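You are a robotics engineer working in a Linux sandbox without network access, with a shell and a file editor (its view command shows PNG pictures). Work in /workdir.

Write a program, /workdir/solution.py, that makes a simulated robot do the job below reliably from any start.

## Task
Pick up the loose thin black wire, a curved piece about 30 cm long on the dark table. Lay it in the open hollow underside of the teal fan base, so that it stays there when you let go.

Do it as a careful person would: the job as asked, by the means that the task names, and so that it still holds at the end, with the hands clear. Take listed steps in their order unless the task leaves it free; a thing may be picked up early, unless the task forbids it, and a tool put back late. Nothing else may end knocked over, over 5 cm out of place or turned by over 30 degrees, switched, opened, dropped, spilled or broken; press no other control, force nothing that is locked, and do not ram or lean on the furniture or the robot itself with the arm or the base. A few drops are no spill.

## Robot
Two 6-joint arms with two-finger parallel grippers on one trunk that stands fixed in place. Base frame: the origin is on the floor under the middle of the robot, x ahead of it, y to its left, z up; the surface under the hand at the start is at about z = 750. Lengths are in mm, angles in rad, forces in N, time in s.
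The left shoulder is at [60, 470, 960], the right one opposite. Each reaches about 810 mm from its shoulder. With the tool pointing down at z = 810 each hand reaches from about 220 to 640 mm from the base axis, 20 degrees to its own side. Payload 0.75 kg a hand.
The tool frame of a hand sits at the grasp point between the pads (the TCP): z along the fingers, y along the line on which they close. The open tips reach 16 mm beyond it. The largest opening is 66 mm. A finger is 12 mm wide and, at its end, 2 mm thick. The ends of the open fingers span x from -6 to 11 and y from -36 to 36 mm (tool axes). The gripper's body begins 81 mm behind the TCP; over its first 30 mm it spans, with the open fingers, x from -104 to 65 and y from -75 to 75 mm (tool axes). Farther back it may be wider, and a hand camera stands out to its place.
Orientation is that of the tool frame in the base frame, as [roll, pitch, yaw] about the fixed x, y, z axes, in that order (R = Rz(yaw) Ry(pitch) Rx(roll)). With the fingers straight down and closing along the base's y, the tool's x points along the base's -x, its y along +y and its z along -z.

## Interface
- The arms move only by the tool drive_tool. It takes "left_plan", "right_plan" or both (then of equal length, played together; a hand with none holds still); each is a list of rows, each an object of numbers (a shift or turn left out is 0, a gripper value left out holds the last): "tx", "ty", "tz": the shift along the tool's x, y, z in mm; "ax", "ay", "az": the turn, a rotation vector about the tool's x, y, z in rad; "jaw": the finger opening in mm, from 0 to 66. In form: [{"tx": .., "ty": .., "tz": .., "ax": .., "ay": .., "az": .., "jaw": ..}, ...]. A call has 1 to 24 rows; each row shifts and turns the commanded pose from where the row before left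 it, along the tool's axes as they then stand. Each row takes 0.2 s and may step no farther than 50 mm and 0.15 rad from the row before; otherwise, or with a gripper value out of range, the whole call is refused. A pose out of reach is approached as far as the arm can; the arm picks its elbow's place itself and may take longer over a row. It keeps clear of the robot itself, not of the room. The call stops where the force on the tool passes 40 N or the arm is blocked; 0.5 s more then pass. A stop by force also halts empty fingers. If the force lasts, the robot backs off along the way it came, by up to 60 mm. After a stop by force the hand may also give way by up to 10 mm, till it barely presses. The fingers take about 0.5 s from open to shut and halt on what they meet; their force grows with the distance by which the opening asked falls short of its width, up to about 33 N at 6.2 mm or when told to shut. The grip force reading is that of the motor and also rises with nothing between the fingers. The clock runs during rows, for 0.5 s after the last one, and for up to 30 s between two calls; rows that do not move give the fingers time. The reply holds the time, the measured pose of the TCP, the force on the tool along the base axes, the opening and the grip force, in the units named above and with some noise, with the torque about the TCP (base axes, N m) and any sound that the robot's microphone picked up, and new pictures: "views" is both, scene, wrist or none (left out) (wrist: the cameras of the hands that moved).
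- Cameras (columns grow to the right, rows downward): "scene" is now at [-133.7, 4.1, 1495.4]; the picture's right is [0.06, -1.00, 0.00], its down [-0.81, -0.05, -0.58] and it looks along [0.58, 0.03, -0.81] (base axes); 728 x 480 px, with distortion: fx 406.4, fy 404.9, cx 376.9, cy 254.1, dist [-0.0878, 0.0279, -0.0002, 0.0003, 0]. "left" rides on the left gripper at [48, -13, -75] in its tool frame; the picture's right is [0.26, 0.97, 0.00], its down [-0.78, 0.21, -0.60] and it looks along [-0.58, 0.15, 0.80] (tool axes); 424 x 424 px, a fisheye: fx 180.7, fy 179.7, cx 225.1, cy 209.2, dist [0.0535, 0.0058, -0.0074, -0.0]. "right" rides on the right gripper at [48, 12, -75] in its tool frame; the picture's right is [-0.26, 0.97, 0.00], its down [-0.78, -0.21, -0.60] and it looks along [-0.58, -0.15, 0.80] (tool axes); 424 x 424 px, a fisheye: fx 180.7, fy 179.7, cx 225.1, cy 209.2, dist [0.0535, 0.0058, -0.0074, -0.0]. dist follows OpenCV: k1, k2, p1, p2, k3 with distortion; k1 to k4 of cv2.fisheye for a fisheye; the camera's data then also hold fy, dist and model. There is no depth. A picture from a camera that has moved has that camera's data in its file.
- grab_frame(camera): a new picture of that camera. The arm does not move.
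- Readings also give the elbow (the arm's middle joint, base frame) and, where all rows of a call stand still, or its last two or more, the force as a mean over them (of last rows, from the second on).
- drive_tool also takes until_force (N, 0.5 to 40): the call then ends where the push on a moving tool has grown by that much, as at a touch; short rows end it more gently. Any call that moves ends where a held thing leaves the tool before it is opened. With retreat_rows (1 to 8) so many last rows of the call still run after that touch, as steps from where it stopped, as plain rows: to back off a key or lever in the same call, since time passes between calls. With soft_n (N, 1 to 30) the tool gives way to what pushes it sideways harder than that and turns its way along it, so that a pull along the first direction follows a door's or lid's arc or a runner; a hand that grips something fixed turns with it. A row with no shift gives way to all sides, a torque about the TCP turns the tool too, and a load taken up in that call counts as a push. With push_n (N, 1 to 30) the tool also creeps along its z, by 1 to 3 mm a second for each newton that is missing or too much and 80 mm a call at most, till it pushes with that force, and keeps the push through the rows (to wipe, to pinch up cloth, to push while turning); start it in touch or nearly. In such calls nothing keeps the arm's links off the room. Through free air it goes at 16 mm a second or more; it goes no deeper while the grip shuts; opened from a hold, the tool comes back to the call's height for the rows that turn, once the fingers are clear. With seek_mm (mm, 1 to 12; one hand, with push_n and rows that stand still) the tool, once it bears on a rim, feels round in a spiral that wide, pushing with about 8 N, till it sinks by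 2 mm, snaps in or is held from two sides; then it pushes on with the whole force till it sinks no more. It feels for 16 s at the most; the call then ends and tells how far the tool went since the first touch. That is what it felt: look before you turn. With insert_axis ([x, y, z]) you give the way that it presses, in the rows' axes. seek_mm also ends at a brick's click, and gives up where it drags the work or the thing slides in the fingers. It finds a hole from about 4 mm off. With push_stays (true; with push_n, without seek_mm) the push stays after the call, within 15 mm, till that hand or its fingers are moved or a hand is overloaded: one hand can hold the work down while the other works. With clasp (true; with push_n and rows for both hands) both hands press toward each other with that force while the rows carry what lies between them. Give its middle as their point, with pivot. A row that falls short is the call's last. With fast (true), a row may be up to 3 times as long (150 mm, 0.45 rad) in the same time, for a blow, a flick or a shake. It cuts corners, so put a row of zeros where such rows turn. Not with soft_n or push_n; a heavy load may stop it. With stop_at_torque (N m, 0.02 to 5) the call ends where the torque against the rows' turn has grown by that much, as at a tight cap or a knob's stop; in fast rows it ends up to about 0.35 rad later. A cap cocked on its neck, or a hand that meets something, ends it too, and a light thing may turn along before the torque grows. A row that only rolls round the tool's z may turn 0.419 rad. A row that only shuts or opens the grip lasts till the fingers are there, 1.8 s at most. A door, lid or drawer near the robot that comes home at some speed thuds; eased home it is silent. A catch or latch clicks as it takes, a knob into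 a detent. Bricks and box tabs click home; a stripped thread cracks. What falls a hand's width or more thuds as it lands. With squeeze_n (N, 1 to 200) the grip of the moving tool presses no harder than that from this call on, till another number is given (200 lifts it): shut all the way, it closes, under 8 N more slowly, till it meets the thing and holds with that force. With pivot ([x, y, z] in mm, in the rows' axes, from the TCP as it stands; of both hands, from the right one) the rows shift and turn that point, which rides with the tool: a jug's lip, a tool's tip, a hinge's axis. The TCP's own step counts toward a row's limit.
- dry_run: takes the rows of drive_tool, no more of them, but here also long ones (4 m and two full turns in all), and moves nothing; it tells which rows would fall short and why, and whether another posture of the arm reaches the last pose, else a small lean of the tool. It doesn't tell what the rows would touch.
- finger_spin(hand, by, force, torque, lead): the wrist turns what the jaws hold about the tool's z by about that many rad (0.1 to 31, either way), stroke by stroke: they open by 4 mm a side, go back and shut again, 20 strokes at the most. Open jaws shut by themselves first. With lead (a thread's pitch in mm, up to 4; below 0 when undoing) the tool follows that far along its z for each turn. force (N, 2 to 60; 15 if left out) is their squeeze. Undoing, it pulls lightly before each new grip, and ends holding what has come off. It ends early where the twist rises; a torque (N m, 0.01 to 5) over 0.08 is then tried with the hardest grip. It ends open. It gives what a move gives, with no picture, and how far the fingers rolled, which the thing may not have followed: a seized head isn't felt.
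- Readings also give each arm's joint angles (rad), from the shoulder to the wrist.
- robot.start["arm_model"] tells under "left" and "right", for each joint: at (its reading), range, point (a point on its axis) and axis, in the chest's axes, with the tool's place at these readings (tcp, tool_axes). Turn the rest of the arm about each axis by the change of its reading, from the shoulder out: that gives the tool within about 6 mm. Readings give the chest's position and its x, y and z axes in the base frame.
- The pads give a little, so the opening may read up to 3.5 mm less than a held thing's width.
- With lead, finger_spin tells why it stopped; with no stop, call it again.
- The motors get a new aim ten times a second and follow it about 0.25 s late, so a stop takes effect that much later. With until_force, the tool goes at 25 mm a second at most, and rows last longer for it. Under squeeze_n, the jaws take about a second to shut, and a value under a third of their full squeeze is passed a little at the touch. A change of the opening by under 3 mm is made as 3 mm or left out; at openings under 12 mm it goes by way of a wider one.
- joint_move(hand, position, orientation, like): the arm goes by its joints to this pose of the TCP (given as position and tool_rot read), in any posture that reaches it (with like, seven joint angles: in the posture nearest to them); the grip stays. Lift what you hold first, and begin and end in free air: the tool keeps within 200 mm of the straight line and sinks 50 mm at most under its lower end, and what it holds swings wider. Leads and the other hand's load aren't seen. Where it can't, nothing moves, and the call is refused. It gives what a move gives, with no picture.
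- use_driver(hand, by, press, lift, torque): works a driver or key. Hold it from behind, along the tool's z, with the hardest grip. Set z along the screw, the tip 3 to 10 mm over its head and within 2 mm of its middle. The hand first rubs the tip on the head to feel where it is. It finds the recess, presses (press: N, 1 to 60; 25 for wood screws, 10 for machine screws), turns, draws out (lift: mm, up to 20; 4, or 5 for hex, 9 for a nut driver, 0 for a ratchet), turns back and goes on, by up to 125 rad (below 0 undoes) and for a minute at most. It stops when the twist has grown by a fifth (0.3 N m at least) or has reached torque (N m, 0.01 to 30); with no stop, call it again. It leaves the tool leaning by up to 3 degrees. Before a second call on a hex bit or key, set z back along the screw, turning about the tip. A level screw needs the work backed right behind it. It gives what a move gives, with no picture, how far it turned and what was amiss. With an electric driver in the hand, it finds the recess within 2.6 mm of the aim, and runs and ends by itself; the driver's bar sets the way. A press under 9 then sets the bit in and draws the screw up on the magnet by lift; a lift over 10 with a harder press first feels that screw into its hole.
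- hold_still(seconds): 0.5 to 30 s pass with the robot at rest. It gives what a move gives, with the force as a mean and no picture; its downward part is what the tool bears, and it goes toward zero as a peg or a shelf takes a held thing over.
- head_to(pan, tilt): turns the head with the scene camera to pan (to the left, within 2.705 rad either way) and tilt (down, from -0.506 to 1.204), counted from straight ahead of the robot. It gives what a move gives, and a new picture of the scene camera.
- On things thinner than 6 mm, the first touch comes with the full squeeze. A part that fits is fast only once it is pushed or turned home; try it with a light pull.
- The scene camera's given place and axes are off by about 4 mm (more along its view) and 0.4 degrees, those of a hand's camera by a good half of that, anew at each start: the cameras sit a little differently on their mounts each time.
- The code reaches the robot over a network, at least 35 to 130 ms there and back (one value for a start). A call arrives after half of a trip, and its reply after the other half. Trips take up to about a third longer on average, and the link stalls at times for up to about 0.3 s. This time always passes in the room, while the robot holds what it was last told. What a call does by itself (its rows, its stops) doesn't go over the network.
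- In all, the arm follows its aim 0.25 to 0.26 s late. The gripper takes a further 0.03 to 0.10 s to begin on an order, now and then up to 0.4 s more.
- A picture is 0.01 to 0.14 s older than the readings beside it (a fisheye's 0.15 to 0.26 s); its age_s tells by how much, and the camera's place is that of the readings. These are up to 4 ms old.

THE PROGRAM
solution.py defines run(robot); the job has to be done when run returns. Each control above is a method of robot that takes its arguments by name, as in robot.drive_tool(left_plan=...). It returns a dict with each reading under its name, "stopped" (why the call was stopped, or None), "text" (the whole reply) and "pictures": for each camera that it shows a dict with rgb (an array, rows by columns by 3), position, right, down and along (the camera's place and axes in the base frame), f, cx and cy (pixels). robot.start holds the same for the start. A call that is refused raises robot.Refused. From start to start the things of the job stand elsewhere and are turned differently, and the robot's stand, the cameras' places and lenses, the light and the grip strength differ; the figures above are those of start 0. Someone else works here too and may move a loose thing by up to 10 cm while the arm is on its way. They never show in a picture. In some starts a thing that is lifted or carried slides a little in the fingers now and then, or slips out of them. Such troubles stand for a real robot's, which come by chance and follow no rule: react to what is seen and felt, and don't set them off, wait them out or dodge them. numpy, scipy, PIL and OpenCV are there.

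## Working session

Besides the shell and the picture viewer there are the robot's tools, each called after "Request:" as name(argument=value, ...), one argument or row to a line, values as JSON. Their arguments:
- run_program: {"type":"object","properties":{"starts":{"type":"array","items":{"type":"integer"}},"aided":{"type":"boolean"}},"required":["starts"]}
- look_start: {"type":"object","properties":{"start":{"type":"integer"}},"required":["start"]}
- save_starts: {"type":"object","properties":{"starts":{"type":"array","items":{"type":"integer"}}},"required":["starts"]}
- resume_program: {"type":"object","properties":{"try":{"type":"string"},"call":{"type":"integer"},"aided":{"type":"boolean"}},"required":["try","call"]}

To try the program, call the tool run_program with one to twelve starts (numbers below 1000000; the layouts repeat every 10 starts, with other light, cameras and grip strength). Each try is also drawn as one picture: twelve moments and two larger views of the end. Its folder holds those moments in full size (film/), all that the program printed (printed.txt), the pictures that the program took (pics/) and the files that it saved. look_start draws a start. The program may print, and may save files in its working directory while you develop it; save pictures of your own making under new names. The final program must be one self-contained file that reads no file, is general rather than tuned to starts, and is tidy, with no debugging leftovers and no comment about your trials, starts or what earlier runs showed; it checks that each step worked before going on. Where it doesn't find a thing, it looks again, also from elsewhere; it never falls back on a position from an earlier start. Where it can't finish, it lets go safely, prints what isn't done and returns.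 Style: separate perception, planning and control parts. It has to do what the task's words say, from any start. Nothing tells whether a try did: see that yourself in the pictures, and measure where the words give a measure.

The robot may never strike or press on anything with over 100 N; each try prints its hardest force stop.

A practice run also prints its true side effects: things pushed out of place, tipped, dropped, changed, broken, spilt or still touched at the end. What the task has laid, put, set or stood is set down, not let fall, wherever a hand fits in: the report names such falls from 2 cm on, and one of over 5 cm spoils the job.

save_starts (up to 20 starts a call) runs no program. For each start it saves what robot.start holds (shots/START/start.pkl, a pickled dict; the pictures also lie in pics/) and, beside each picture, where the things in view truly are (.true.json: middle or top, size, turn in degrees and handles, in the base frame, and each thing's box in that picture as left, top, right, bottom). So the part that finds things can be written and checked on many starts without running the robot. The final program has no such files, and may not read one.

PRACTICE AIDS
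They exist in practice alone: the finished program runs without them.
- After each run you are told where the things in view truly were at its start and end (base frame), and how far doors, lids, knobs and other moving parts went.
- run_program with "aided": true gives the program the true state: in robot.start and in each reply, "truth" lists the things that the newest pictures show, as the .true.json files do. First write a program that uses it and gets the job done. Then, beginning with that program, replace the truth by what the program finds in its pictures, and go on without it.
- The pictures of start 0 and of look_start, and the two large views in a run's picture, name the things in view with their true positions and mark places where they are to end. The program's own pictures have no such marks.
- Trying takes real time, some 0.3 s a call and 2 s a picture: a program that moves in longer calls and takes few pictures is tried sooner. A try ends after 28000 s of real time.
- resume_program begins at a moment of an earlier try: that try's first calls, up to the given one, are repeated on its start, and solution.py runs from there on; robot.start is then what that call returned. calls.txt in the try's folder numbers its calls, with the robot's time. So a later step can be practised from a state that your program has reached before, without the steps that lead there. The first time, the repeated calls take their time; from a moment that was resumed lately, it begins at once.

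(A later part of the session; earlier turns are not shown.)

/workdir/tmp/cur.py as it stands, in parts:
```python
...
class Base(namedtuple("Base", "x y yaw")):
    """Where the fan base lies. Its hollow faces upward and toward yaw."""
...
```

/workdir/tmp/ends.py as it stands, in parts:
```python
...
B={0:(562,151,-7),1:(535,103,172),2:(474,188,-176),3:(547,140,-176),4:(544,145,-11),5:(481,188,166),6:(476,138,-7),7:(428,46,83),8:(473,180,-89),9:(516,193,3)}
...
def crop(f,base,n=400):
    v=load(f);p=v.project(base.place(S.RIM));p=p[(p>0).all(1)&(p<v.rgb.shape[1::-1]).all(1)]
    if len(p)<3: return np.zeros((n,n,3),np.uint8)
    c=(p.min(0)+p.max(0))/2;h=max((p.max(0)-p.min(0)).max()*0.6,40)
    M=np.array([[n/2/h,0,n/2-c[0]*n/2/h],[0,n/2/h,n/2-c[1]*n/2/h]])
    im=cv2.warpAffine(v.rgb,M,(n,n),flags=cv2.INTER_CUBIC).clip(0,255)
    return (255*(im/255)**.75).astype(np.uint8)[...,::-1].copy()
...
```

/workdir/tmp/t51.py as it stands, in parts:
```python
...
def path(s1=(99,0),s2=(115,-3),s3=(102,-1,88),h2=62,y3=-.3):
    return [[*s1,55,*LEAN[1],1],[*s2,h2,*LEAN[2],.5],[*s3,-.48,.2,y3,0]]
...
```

View /workdir/tmp/m.png

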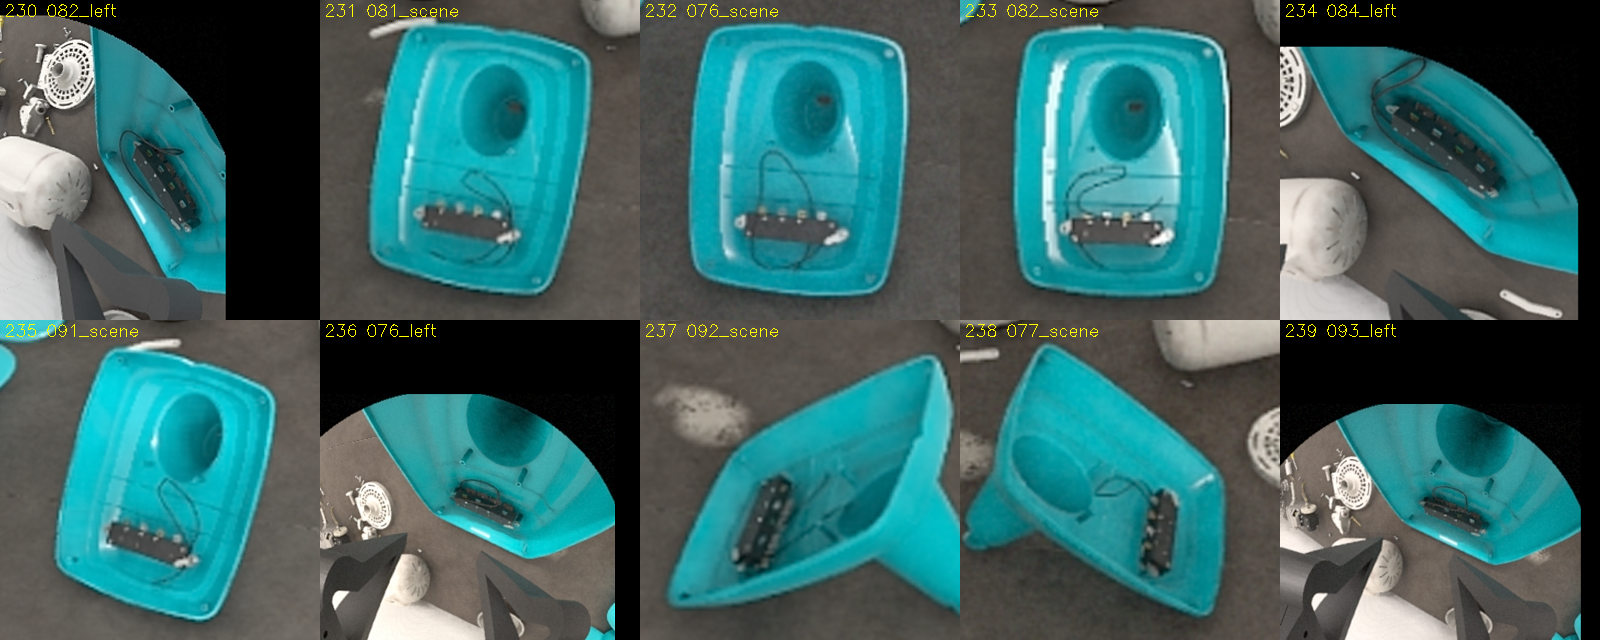

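Request:
run_program(
  starts=[240,241,242,243,244,245,246,247,248,249],
)

```text
start 240: the program ran to its end; ended at 102 s after 70 calls; force stops 0; side effects: none; picture: runs/059_start240/film.png
truly, at the start (base frame, mm): black wire middle [250.0, 233.0, 751.0]; fan base middle [562.0, 151.0, 785.0], turned -7.0 degrees; pliers middle [321.0, 642.0, 758.0], turned 0.0 degrees; insulating tape middle [490.0, 610.0, 759.0], turned -90.0 degrees
truly, at the end (base frame, mm): black wire middle [665.0, 118.0, 781.0]; fan base middle [562.0, 151.0, 785.0], turned -7.0 degrees; pliers middle [321.0, 642.0, 758.0], turned 0.0 degrees; insulating tape middle [490.0, 610.0, 759.0], turned -90.0 degrees; yellow screwdriver middle [574.0, -418.0, 758.0], turned -51.0 degrees; capacitor middle [619.0, -442.0, 761.0], turned -14.0 degrees; paint brush middle [560.0, 705.0, 757.0], turned 7.0 degrees
truly, parts that move: low key slides from 0 (shut) to 6 (open) mm: -0 at the start, -0 to -0 on the way, -0 at the end; medium key slides from 0 (shut) to 6 (open) mm: -0 at the start, -0 to -0 on the way, -0 at the end; off key slides from 0 (shut) to 6 (open) mm: -0 at the start, -0 to -0 on the way, -0 at the end; high key slides from 0 (shut) to 6 (open) mm: -0 at the start, -0 to -0 on the way, -0 at the end

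start 241: the program ran to its end; ended at 117 s after 78 calls; force stops 0; side effects: none; picture: runs/059_start241/film.png
truly, at the start (base frame, mm): black wire middle [300.0, 183.0, 751.0]; fan base middle [535.0, 103.0, 785.0], turned 172.0 degrees; speed switch middle [449.0, 119.0, 789.0], turned 172.0 degrees; insulating tape middle [540.0, 560.0, 759.0], turned -90.0 degrees; pliers middle [371.0, 592.0, 758.0], turned 0.0 degrees
truly, at the end (base frame, mm): black wire middle [467.0, 127.0, 799.0]; fan base middle [535.0, 103.0, 785.0], turned 172.0 degrees; pliers middle [371.0, 592.0, 758.0], turned 0.0 degrees; insulating tape middle [540.0, 560.0, 759.0], turned -90.0 degrees; yellow screwdriver middle [624.0, -468.0, 758.0], turned -51.0 degrees; paint brush middle [610.0, 655.0, 757.0], turned 7.0 degrees; capacitor middle [669.0, -492.0, 761.0], turned -14.0 degrees
truly, parts that move: low key slides from 0 (shut) to 6 (open) mm: -0 at the start, -0 to -0 on the way, -0 at the end; off key slides from 0 (shut) to 6 (open) mm: -0 at the start, -0 to -0 on the way, -0 at the end; high key slides from 0 (shut) to 6 (open) mm: -0 at the start, -0 to -0 on the way, -0 at the end

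start 242: the program ran to its end; ended at 134 s after 85 calls; force stops 0; side effects: none; picture: runs/059_start242/film.png
truly, at the start (base frame, mm): black wire middle [300.0, 233.0, 751.0]; fan base middle [474.0, 188.0, 785.0], turned -176.0 degrees; yellow screwdriver middle [624.0, -418.0, 758.0], turned -51.0 degrees; speed switch middle [387.0, 186.0, 789.0], turned -176.0 degrees; capacitor middle [669.0, -442.0, 761.0], turned -14.0 degrees; pliers middle [371.0, 642.0, 758.0], turned 0.0 degrees; insulating tape middle [540.0, 610.0, 759.0], turned -90.0 degrees
truly, at the end (base frame, mm): black wire middle [396.0, 175.0, 792.0]; fan base middle [474.0, 188.0, 785.0], turned -176.0 degrees; yellow screwdriver middle [624.0, -418.0, 758.0], turned -51.0 degrees; pliers middle [371.0, 642.0, 758.0], turned 0.0 degrees; insulating tape middle [540.0, 610.0, 759.0], turned -90.0 degrees; capacitor middle [669.0, -442.0, 761.0], turned -14.0 degrees; high key middle [398.0, 215.0, 770.0], slid to -0.0 (shut 0.0, open 6.0); speed switch middle [387.0, 186.0, 789.0], turned -176.0 degrees; medium key middle [400.0, 196.0, 770.0], slid to -0.0 (shut 0.0, open 6.0)
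truly, parts that move: medium key slides from 0 (shut) to 6 (open) mm: -0 at the start, -0 to -0 on the way, -0 at the end; off key slides from 0 (shut) to 6 (open) mm: -0 at the start, -0 to -0 on the way, -0 at the end; high key slides from 0 (shut) to 6 (open) mm: -0 at the start, -0 to -0 on the way, -0 at the end

start 243: the program ran to its end; ended at 102 s after 66 calls; force stops 0; side effects: none; picture: runs/059_start243/film.png
truly, at the start (base frame, mm): black wire middle [300.0, 183.0, 751.0]; fan base middle [547.0, 141.0, 785.0], turned -176.0 degrees; speed switch middle [460.0, 138.0, 789.0], turned -176.0 degrees; pliers middle [371.0, 592.0, 758.0], turned 0.0 degrees; insulating tape middle [540.0, 560.0, 759.0], turned -90.0 degrees
truly, at the end (base frame, mm): black wire middle [477.0, 151.0, 801.0]; fan base middle [547.0, 141.0, 785.0], turned -176.0 degrees; pliers middle [371.0, 592.0, 758.0], turned 0.0 degrees; insulating tape middle [540.0, 560.0, 759.0], turned -90.0 degrees; yellow screwdriver middle [624.0, -468.0, 758.0], turned -51.0 degrees; paint brush middle [610.0, 655.0, 757.0], turned 7.0 degrees; capacitor middle [669.0, -492.0, 761.0], turned -14.0 degrees
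truly, parts that move: low key slides from 0 (shut) to 6 (open) mm: -0 at the start, -0 to -0 on the way, -0 at the end; off key slides from 0 (shut) to 6 (open) mm: -0 at the start, -0 to -0 on the way, -0 at the end; high key slides from 0 (shut) to 6 (open) mm: -0 at the start, -0 to -0 on the way, -0 at the end

start 244: the program ran to its end; ended at 111 s after 72 calls; force stops 0; side effects: none; picture: runs/059_start244/film.png
truly, at the start (base frame, mm): black wire middle [250.0, 233.0, 751.0]; fan base middle [544.0, 145.0, 785.0], turned -11.0 degrees; front cover middle [628.0, -94.0, 765.0], turned -74.0 degrees
truly, at the end (base frame, mm): black wire middle [623.0, 93.0, 778.0]; fan base middle [544.0, 145.0, 785.0], turned -11.0 degrees; pliers middle [321.0, 642.0, 758.0], turned 0.0 degrees; insulating tape middle [490.0, 610.0, 759.0], turned -90.0 degrees; yellow screwdriver middle [574.0, -418.0, 758.0], turned -51.0 degrees; capacitor middle [619.0, -442.0, 761.0], turned -14.0 degrees; paint brush middle [560.0, 705.0, 757.0], turned 7.0 degrees
truly, parts that move: off key slides from 0 (shut) to 6 (open) mm: -0 at the start, -0 to -0 on the way, -0 at the end; low key slides from 0 (shut) to 6 (open) mm: -0 at the start, -0 to -0 on the way, -0 at the end; medium key slides from 0 (shut) to 6 (open) mm: -0 at the start, -0 to -0 on the way, -0 at the end; high key slides from 0 (shut) to 6 (open) mm: -0 at the start, -0 to -0 on the way, -0 at the end

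start 245: the program ran to its end; ended at 126 s after 76 calls; force stops 0; side effects: none; picture: runs/059_start245/film.png
truly, at the start (base frame, mm): black wire middle [250.0, 233.0, 751.0]; fan base middle [481.0, 188.0, 785.0], turned 166.0 degrees; speed switch middle [397.0, 212.0, 789.0], turned 166.0 degrees; pliers middle [321.0, 642.0, 758.0], turned 0.0 degrees; insulating tape middle [490.0, 610.0, 759.0], turned -90.0 degrees; front cover middle [628.0, -94.0, 765.0], turned -74.0 degrees
truly, at the end (base frame, mm): black wire middle [408.0, 228.0, 784.0]; fan base middle [481.0, 188.0, 785.0], turned 166.0 degrees; pliers middle [321.0, 642.0, 758.0], turned 0.0 degrees; insulating tape middle [490.0, 610.0, 759.0], turned -90.0 degrees; yellow screwdriver middle [574.0, -418.0, 758.0], turned -51.0 degrees; speed switch middle [397.0, 212.0, 789.0], turned 166.0 degrees; capacitor middle [619.0, -442.0, 761.0], turned -14.0 degrees; low key middle [408.0, 200.0, 770.0], slid to -0.0 (shut 0.0, open 6.0); paint brush middle [560.0, 705.0, 757.0], turned 7.0 degrees; off key middle [404.0, 182.0, 770.0], slid to -0.0 (shut 0.0, open 6.0)
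truly, parts that move: low key slides from 0 (shut) to 6 (open) mm: -0 at the start, -0 to -0 on the way, -0 at the end; off key slides from 0 (shut) to 6 (open) mm: -0 at the start, -0 to -0 on the way, -0 at the end

start 246: the program ran to its end; ended at 116 s after 77 calls; force stops 0; side effects: none; picture: runs/059_start246/film.png
truly, at the start (base frame, mm): black wire middle [250.0, 183.0, 751.0]; fan base middle [476.0, 138.0, 785.0], turned -7.0 degrees; speed switch middle [562.0, 124.0, 789.0], turned -7.0 degrees
truly, at the end (base frame, mm): black wire middle [561.0, 108.0, 782.0]; fan base middle [476.0, 138.0, 785.0], turned -7.0 degrees; pliers middle [321.0, 592.0, 758.0], turned 0.0 degrees; insulating tape middle [490.0, 560.0, 759.0], turned -90.0 degrees; yellow screwdriver middle [574.0, -468.0, 758.0], turned -51.0 degrees; capacitor middle [619.0, -492.0, 761.0], turned -14.0 degrees; paint brush middle [560.0, 655.0, 757.0], turned 7.0 degrees
truly, parts that move: low key slides from 0 (shut) to 6 (open) mm: -0 at the start, -0 to -0 on the way, -0 at the end; off key slides from 0 (shut) to 6 (open) mm: -0 at the start, -0 to -0 on the way, -0 at the end; medium key slides from 0 (shut) to 6 (open) mm: -0 at the start, -0 to -0 on the way, -0 at the end; high key slides from 0 (shut) to 6 (open) mm: -0 at the start, -0 to -0 on the way, -0 at the end

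start 247: the program ran to its end; ended at 171 s after 121 calls; force stops 0; side effects: none; picture: runs/059_start247/film.png
truly, at the start (base frame, mm): black wire middle [250.0, 183.0, 751.0]; fan base middle [428.0, 46.0, 785.0], turned 83.0 degrees; speed switch middle [442.0, 132.0, 789.0], turned 83.0 degrees
truly, at the end (base frame, mm): black wire middle [432.0, 149.0, 782.0]; fan base middle [428.0, 46.0, 785.0], turned 83.0 degrees; pliers middle [321.0, 592.0, 758.0], turned 0.0 degrees; insulating tape middle [490.0, 560.0, 759.0], turned -90.0 degrees; yellow screwdriver middle [574.0, -468.0, 758.0], turned -51.0 degrees; paint brush middle [560.0, 655.0, 757.0], turned 7.0 degrees; capacitor middle [619.0, -492.0, 761.0], turned -14.0 degrees
truly, parts that move: low key slides from 0 (shut) to 6 (open) mm: -0 at the start, -0 to -0 on the way, -0 at the end; medium key slides from 0 (shut) to 6 (open) mm: -0 at the start, -0 to -0 on the way, -0 at the end; high key slides from 0 (shut) to 6 (open) mm: -0 at the start, -0 to -0 on the way, -0 at the end
Trying again: the wire stayed behind.

start 248: the program ran to its end; ended at 98 s after 65 calls; force stops 0; side effects: none; picture: runs/059_start248/film.png
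truly, at the start (base frame, mm): black wire middle [250.0, 283.0, 751.0]; fan base middle [473.0, 180.0, 785.0], turned -89.0 degrees; yellow screwdriver middle [574.0, -368.0, 758.0], turned -51.0 degrees; capacitor middle [619.0, -392.0, 761.0], turned -14.0 degrees; guard nut middle [703.0, -475.0, 757.0], turned -90.0 degrees; rear guard middle [704.0, -637.0, 815.0], turned -90.0 degrees; bottom plate middle [721.0, -592.0, 798.0], turned -83.0 degrees; front guard middle [704.0, -637.0, 786.0], turned -90.0 degrees; white motor lead middle [700.0, -284.0, 762.0]
truly, at the end (base frame, mm): black wire middle [450.0, 97.0, 782.0]; fan base middle [473.0, 180.0, 785.0], turned -89.0 degrees; yellow screwdriver middle [574.0, -368.0, 758.0], turned -51.0 degrees; capacitor middle [619.0, -392.0, 761.0], turned -14.0 degrees; pliers middle [321.0, 692.0, 758.0], turned 0.0 degrees; insulating tape middle [490.0, 660.0, 759.0], turned -90.0 degrees; guard nut middle [703.0, -475.0, 757.0], turned -90.0 degrees; rear guard middle [704.0, -637.0, 815.0], turned -90.0 degrees; bottom plate middle [721.0, -592.0, 798.0], turned -83.0 degrees; front guard middle [704.0, -637.0, 786.0], turned -90.0 degrees
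truly, parts that move: high key slides from 0 (shut) to 6 (open) mm: -0 at the start, -0 to -0 on the way, -0 at the end; medium key slides from 0 (shut) to 6 (open) mm: -0 at the start, -0 to -0 on the way, -0 at the end; low key slides from 0 (shut) to 6 (open) mm: -0 at the start, -0 to -0 on the way, -0 at the end; off key slides from 0 (shut) to 6 (open) mm: -0 at the start, -0 to -0 on the way, -0 at the end; crank wheel turns from 0 (shut) to 360 (open) degrees: 0 at the start, 0 to 0 on the way, 0 at the end

start 249: the program ran to its end; ended at 106 s after 66 calls; force stops 0; side effects: none; picture: runs/059_start249/film.png
truly, at the start (base frame, mm): black wire middle [250.0, 283.0, 751.0]; fan base middle [516.0, 193.0, 785.0], turned 3.0 degrees; front cover middle [628.0, -44.0, 765.0], turned -74.0 degrees; swing knob middle [616.0, -135.0, 758.0], turned -95.0 degrees
truly, at the end (base frame, mm): black wire middle [606.0, 181.0, 780.0]; fan base middle [516.0, 193.0, 785.0], turned 3.0 degrees; pliers middle [321.0, 692.0, 758.0], turned 0.0 degrees; yellow screwdriver middle [574.0, -368.0, 758.0], turned -51.0 degrees; insulating tape middle [490.0, 660.0, 759.0], turned -90.0 degrees; capacitor middle [619.0, -392.0, 761.0], turned -14.0 degrees
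truly, parts that move: off key slides from 0 (shut) to 6 (open) mm: -0 at the start, -0 to -0 on the way, -0 at the end; low key slides from 0 (shut) to 6 (open) mm: -0 at the start, -0 to -0 on the way, -0 at the end; medium key slides from 0 (shut) to 6 (open) mm: -0 at the start, -0 to -0 on the way, -0 at the end; high key slides from 0 (shut) to 6 (open) mm: -0 at the start, -0 to -0 on the way, -0 at the end
```

```bash
cd /workdir && export OMP_NUM_THREADS=1 OPENBLAS_NUM_THREADS=1; python3 tmp/ends2.py 059; cmp solution.py tmp/final_v6.py && echo same; wc -l solution.py; ls runs/059 | head -30; cat tmp/ends2.py
```

```text
same
1457 solution.py
"""One tile a try: the head's view where the hollow faces the robot, else the hand's."""
import sys,glob,os,cv2,numpy as np
sys.path.insert(0,'/workdir/tmp');import ends as E
t=[];W=int(os.environ.get("W",5))
for d in sorted(glob.glob(f'runs/{sys.argv[1]}_start*')):
    s=int(d.split('start')[-1]);b=E.B[s%10];base=E.S.Base(b[0],b[1],np.radians(b[2]))
    f=sorted(glob.glob(d+('/pics/*_scene.png' if np.cos(base.yaw)<0.5 else '/pics/*_left.png')))[-1]
    im=E.crop(f,base,320);cv2.putText(im,f'{s} {os.path.basename(f)[:-4]}',(4,16),0,.55,(0,255,255),1);t.append(im)
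while len(t)%W: t.append(np.zeros_like(t[0]))
cv2.imwrite('tmp/m.png',np.vstack([np.hstack(t[i:i+W]) for i in range(0,len(t),W)]))ls: cannot access 'runs/059': No such file or directory
```

View /workdir/tmp/m.png

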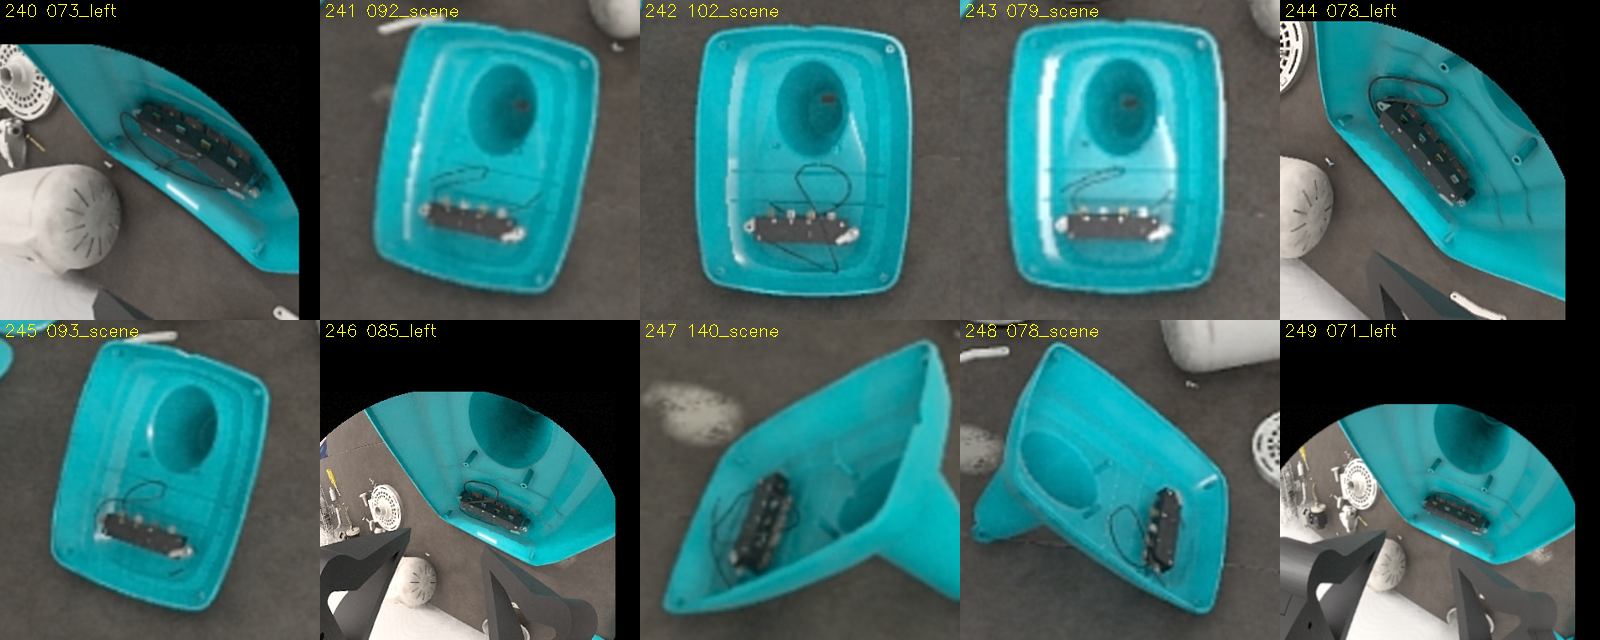

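```bash
cd /workdir && ls -d runs/059*; ls runs/059_start240 runs/059_start240/film; for d in runs/059_start*; do echo "== $d"; cat $d/printed.txt | tail -5; done
```

```text
runs/059_start240
runs/059_start241
runs/059_start242
runs/059_start243
runs/059_start244
runs/059_start245
runs/059_start246
runs/059_start247
runs/059_start248
runs/059_start249
runs/059_start240:
calls.txt
film
film.png
pics
printed.txt
solution.py

runs/059_start240/film:
00_0s.png
01_5s.png
02_17s.png
03_23s.png
04_35s.png
05_45s.png
06_57s.png
07_69s.png
08_80s.png
09_92s.png
10_99s.png
11_102s.png
== runs/059_start240
== runs/059_start241
== runs/059_start242
== runs/059_start243
== runs/059_start244
== runs/059_start245
== runs/059_start246
== runs/059_start247
Trying again: the wire stayed behind.
== runs/059_start248
== runs/059_start249
```

```bash
cd /workdir && ls runs/059_start249/pics | grep png | tail -8; python3 - <<'E'
import cv2,glob,numpy as np,sys
sys.path.insert(0,'tmp')
import ends as E
t=[]
for s in (249,240,245):
    b=E.B[s%10];base=E.S.Base(b[0],b[1],np.radians(b[2]))
    fs=sorted(glob.glob(f'runs/059_start{s}/pics/*_left.png'))[-3:]
    row=[]
    for f in fs:
        im=E.crop(f,base,520);cv2.putText(im,f'{s} {f[-12:-4]}',(4,16),0,.55,(0,255,255),1);row.append(im)
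    t.append(np.hstack(row))
cv2.imwrite('tmp/m2.png',np.vstack(t))
E
```

```text
033_scene.png
043_left.png
049_left.png
067_left.png
069_left.png
070_left.png
071_left.png
079_scene.png
```

View /workdir/tmp/m2.png

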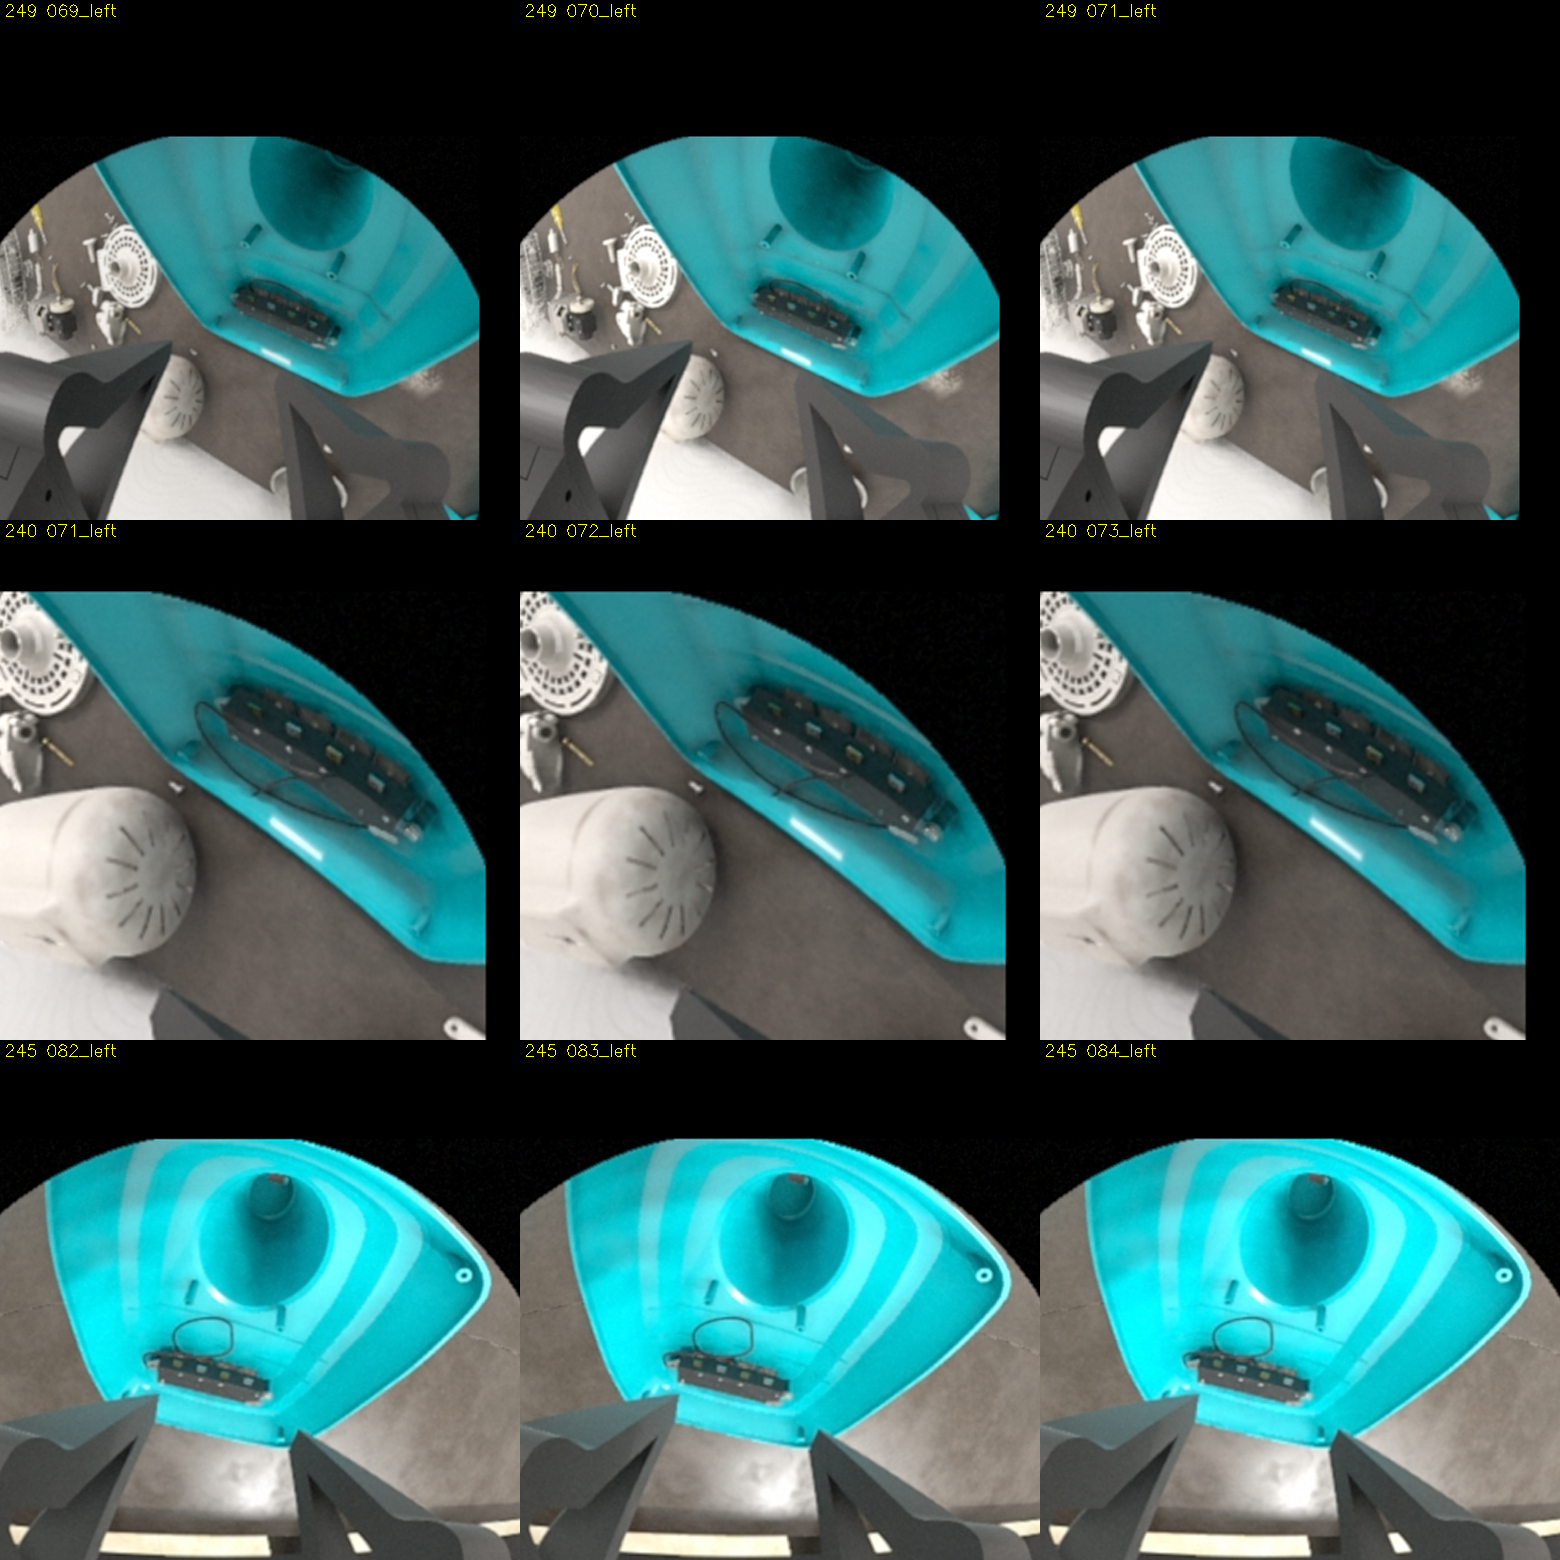

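View /workdir/runs/059_start249/film.png

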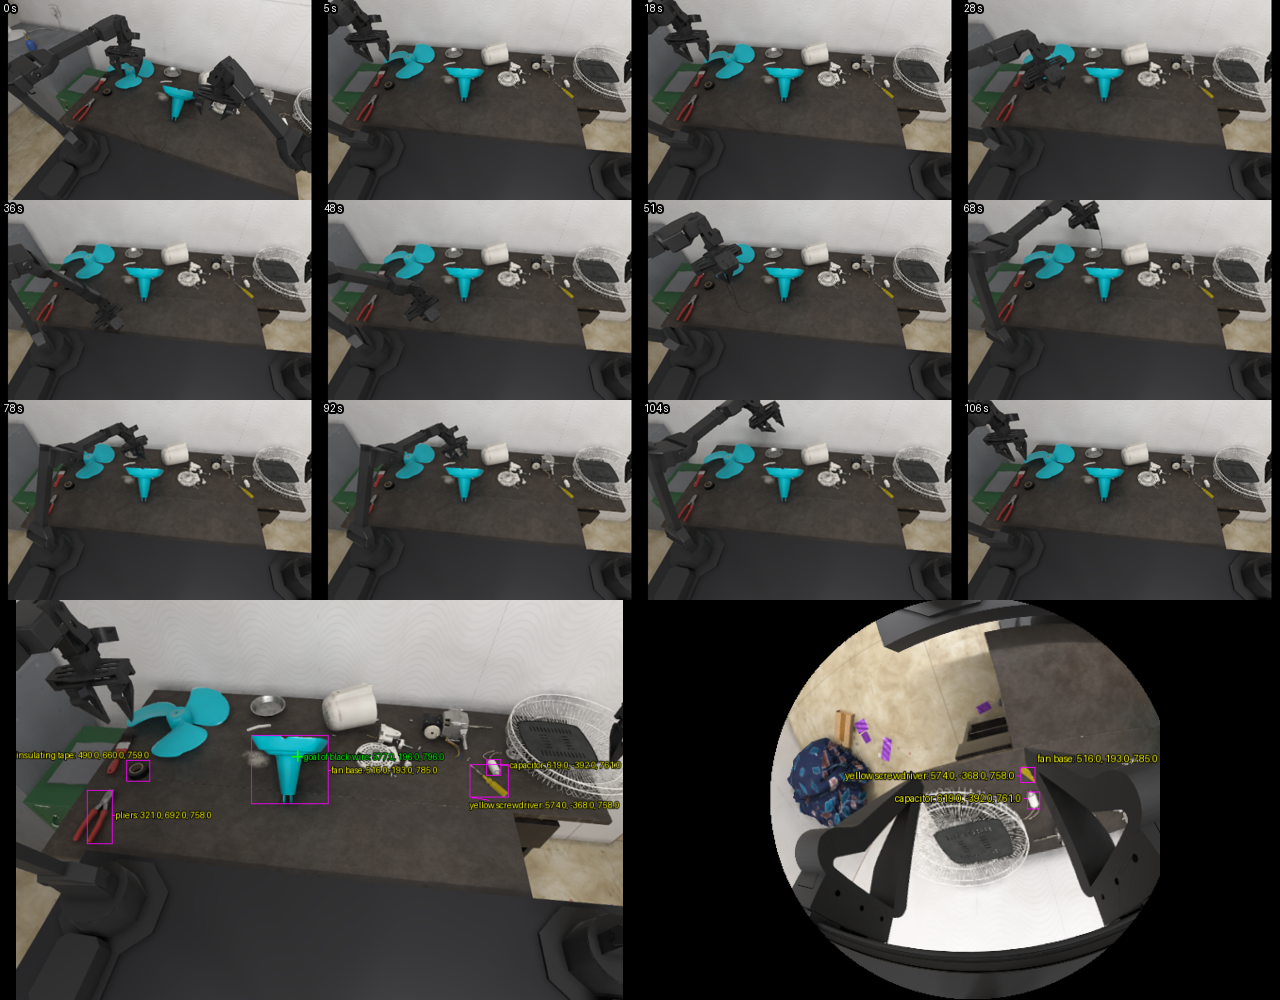

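```bash
cd /workdir && python3 - <<'E'
import cv2,glob,numpy as np,sys
t=[]
for n in ('049','067','071'):
    im=cv2.imread(f'runs/059_start249/pics/{n}_left.png')
    g=((im/255.)**0.6*255).astype(np.uint8)
    t.append(cv2.resize(g[0:200,120:340] if n!='049' else g[112:312,102:322],None,fx=2.6,fy=2.6,interpolation=cv2.INTER_CUBIC))
cv2.imwrite('tmp/m2.png',np.hstack(t))
E
grep -nE "open\(|imwrite|imread|pickle|truth|np\.load|np\.save|DEBUG|TODO|start [0-9]|layout|trial" solution.py; grep -n "print(" solution.py; grep -n "^import\|^from" solution.py; python3 -m pyflakes solution.py 2>/dev/null; for d in runs/058_start* runs/059_start*; do cmp -s $d/solution.py solution.py || echo "differs $d"; done; cat runs/058_start*/printed.txt
```

```text
259:        def misfit(trial):
260:            trial_view, trial_base = posed(trial)
261:            offsets = trial_view.project(trial_base.place(points[found])) - edges[found]
262:            return np.concatenate([np.sum(offsets * normals[found], 1), trial * prior])
1193:                print(f"Trying again: {setback}.")
1455:        print(f"Not done: the wire is not known to lie in the fan base, because {reason}.")
6:from collections import namedtuple
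7:from contextlib import suppress
8:from itertools import combinations, product
10:import cv2
11:import numpy as np
12:from scipy import ndimage, sparse
13:from scipy.optimize import least_squares
14:from scipy.sparse import csgraph
15:from scipy.spatial import cKDTree
16:from scipy.spatial.transform import Rotation
```

View /workdir/tmp/m2.png

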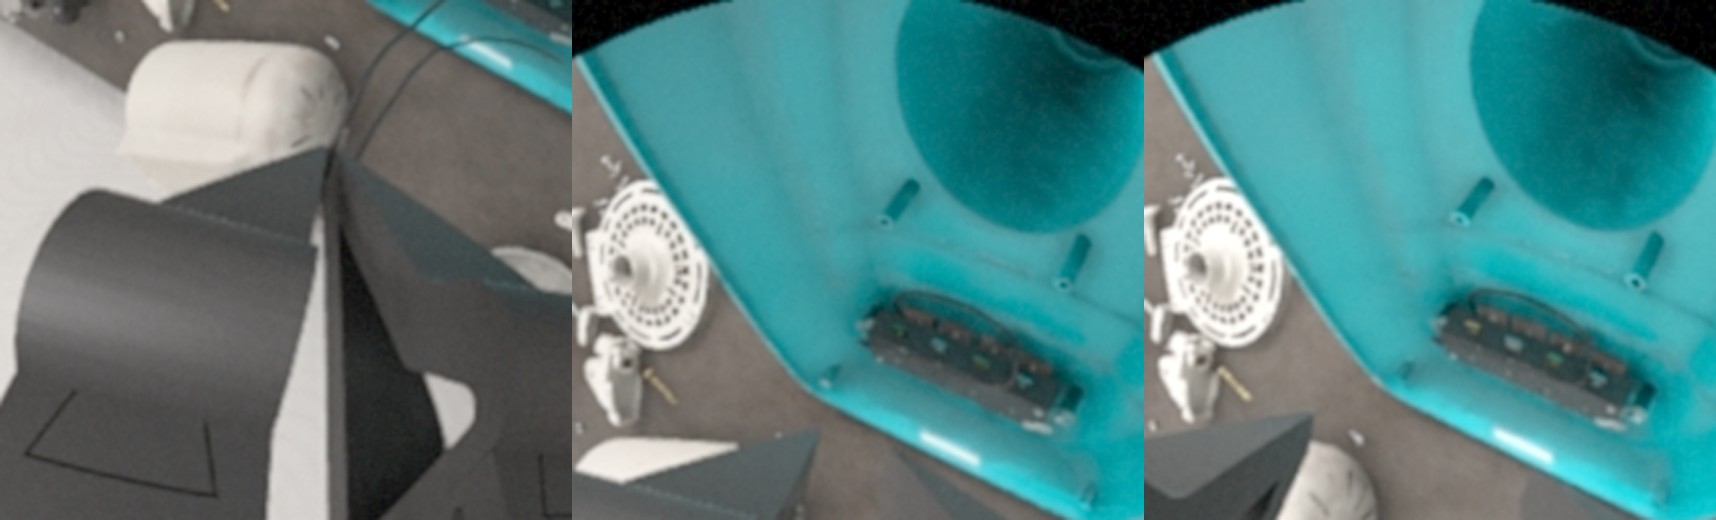

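View /workdir/runs/059_start247/film.png

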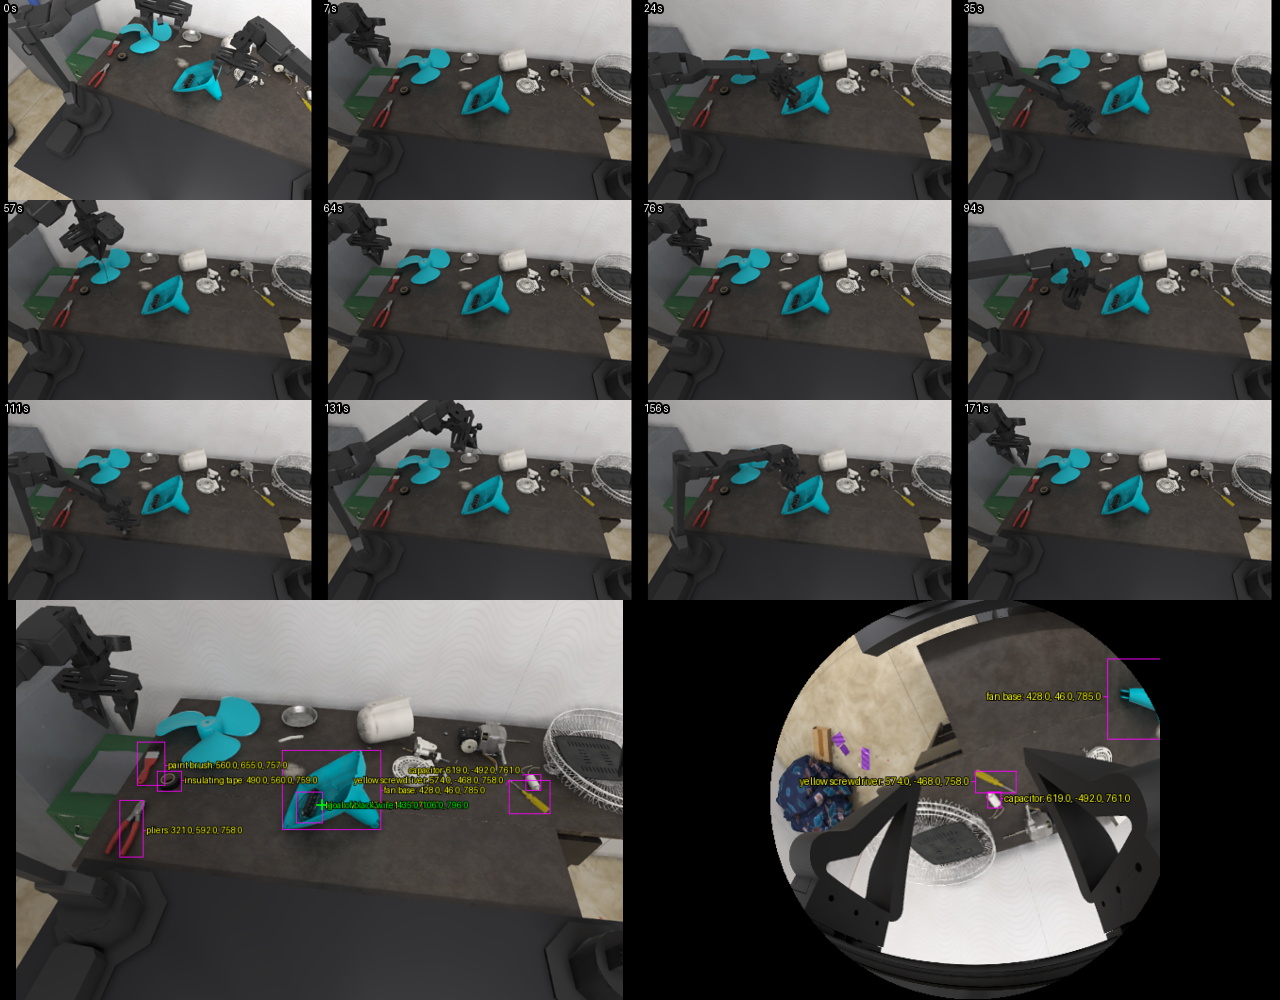

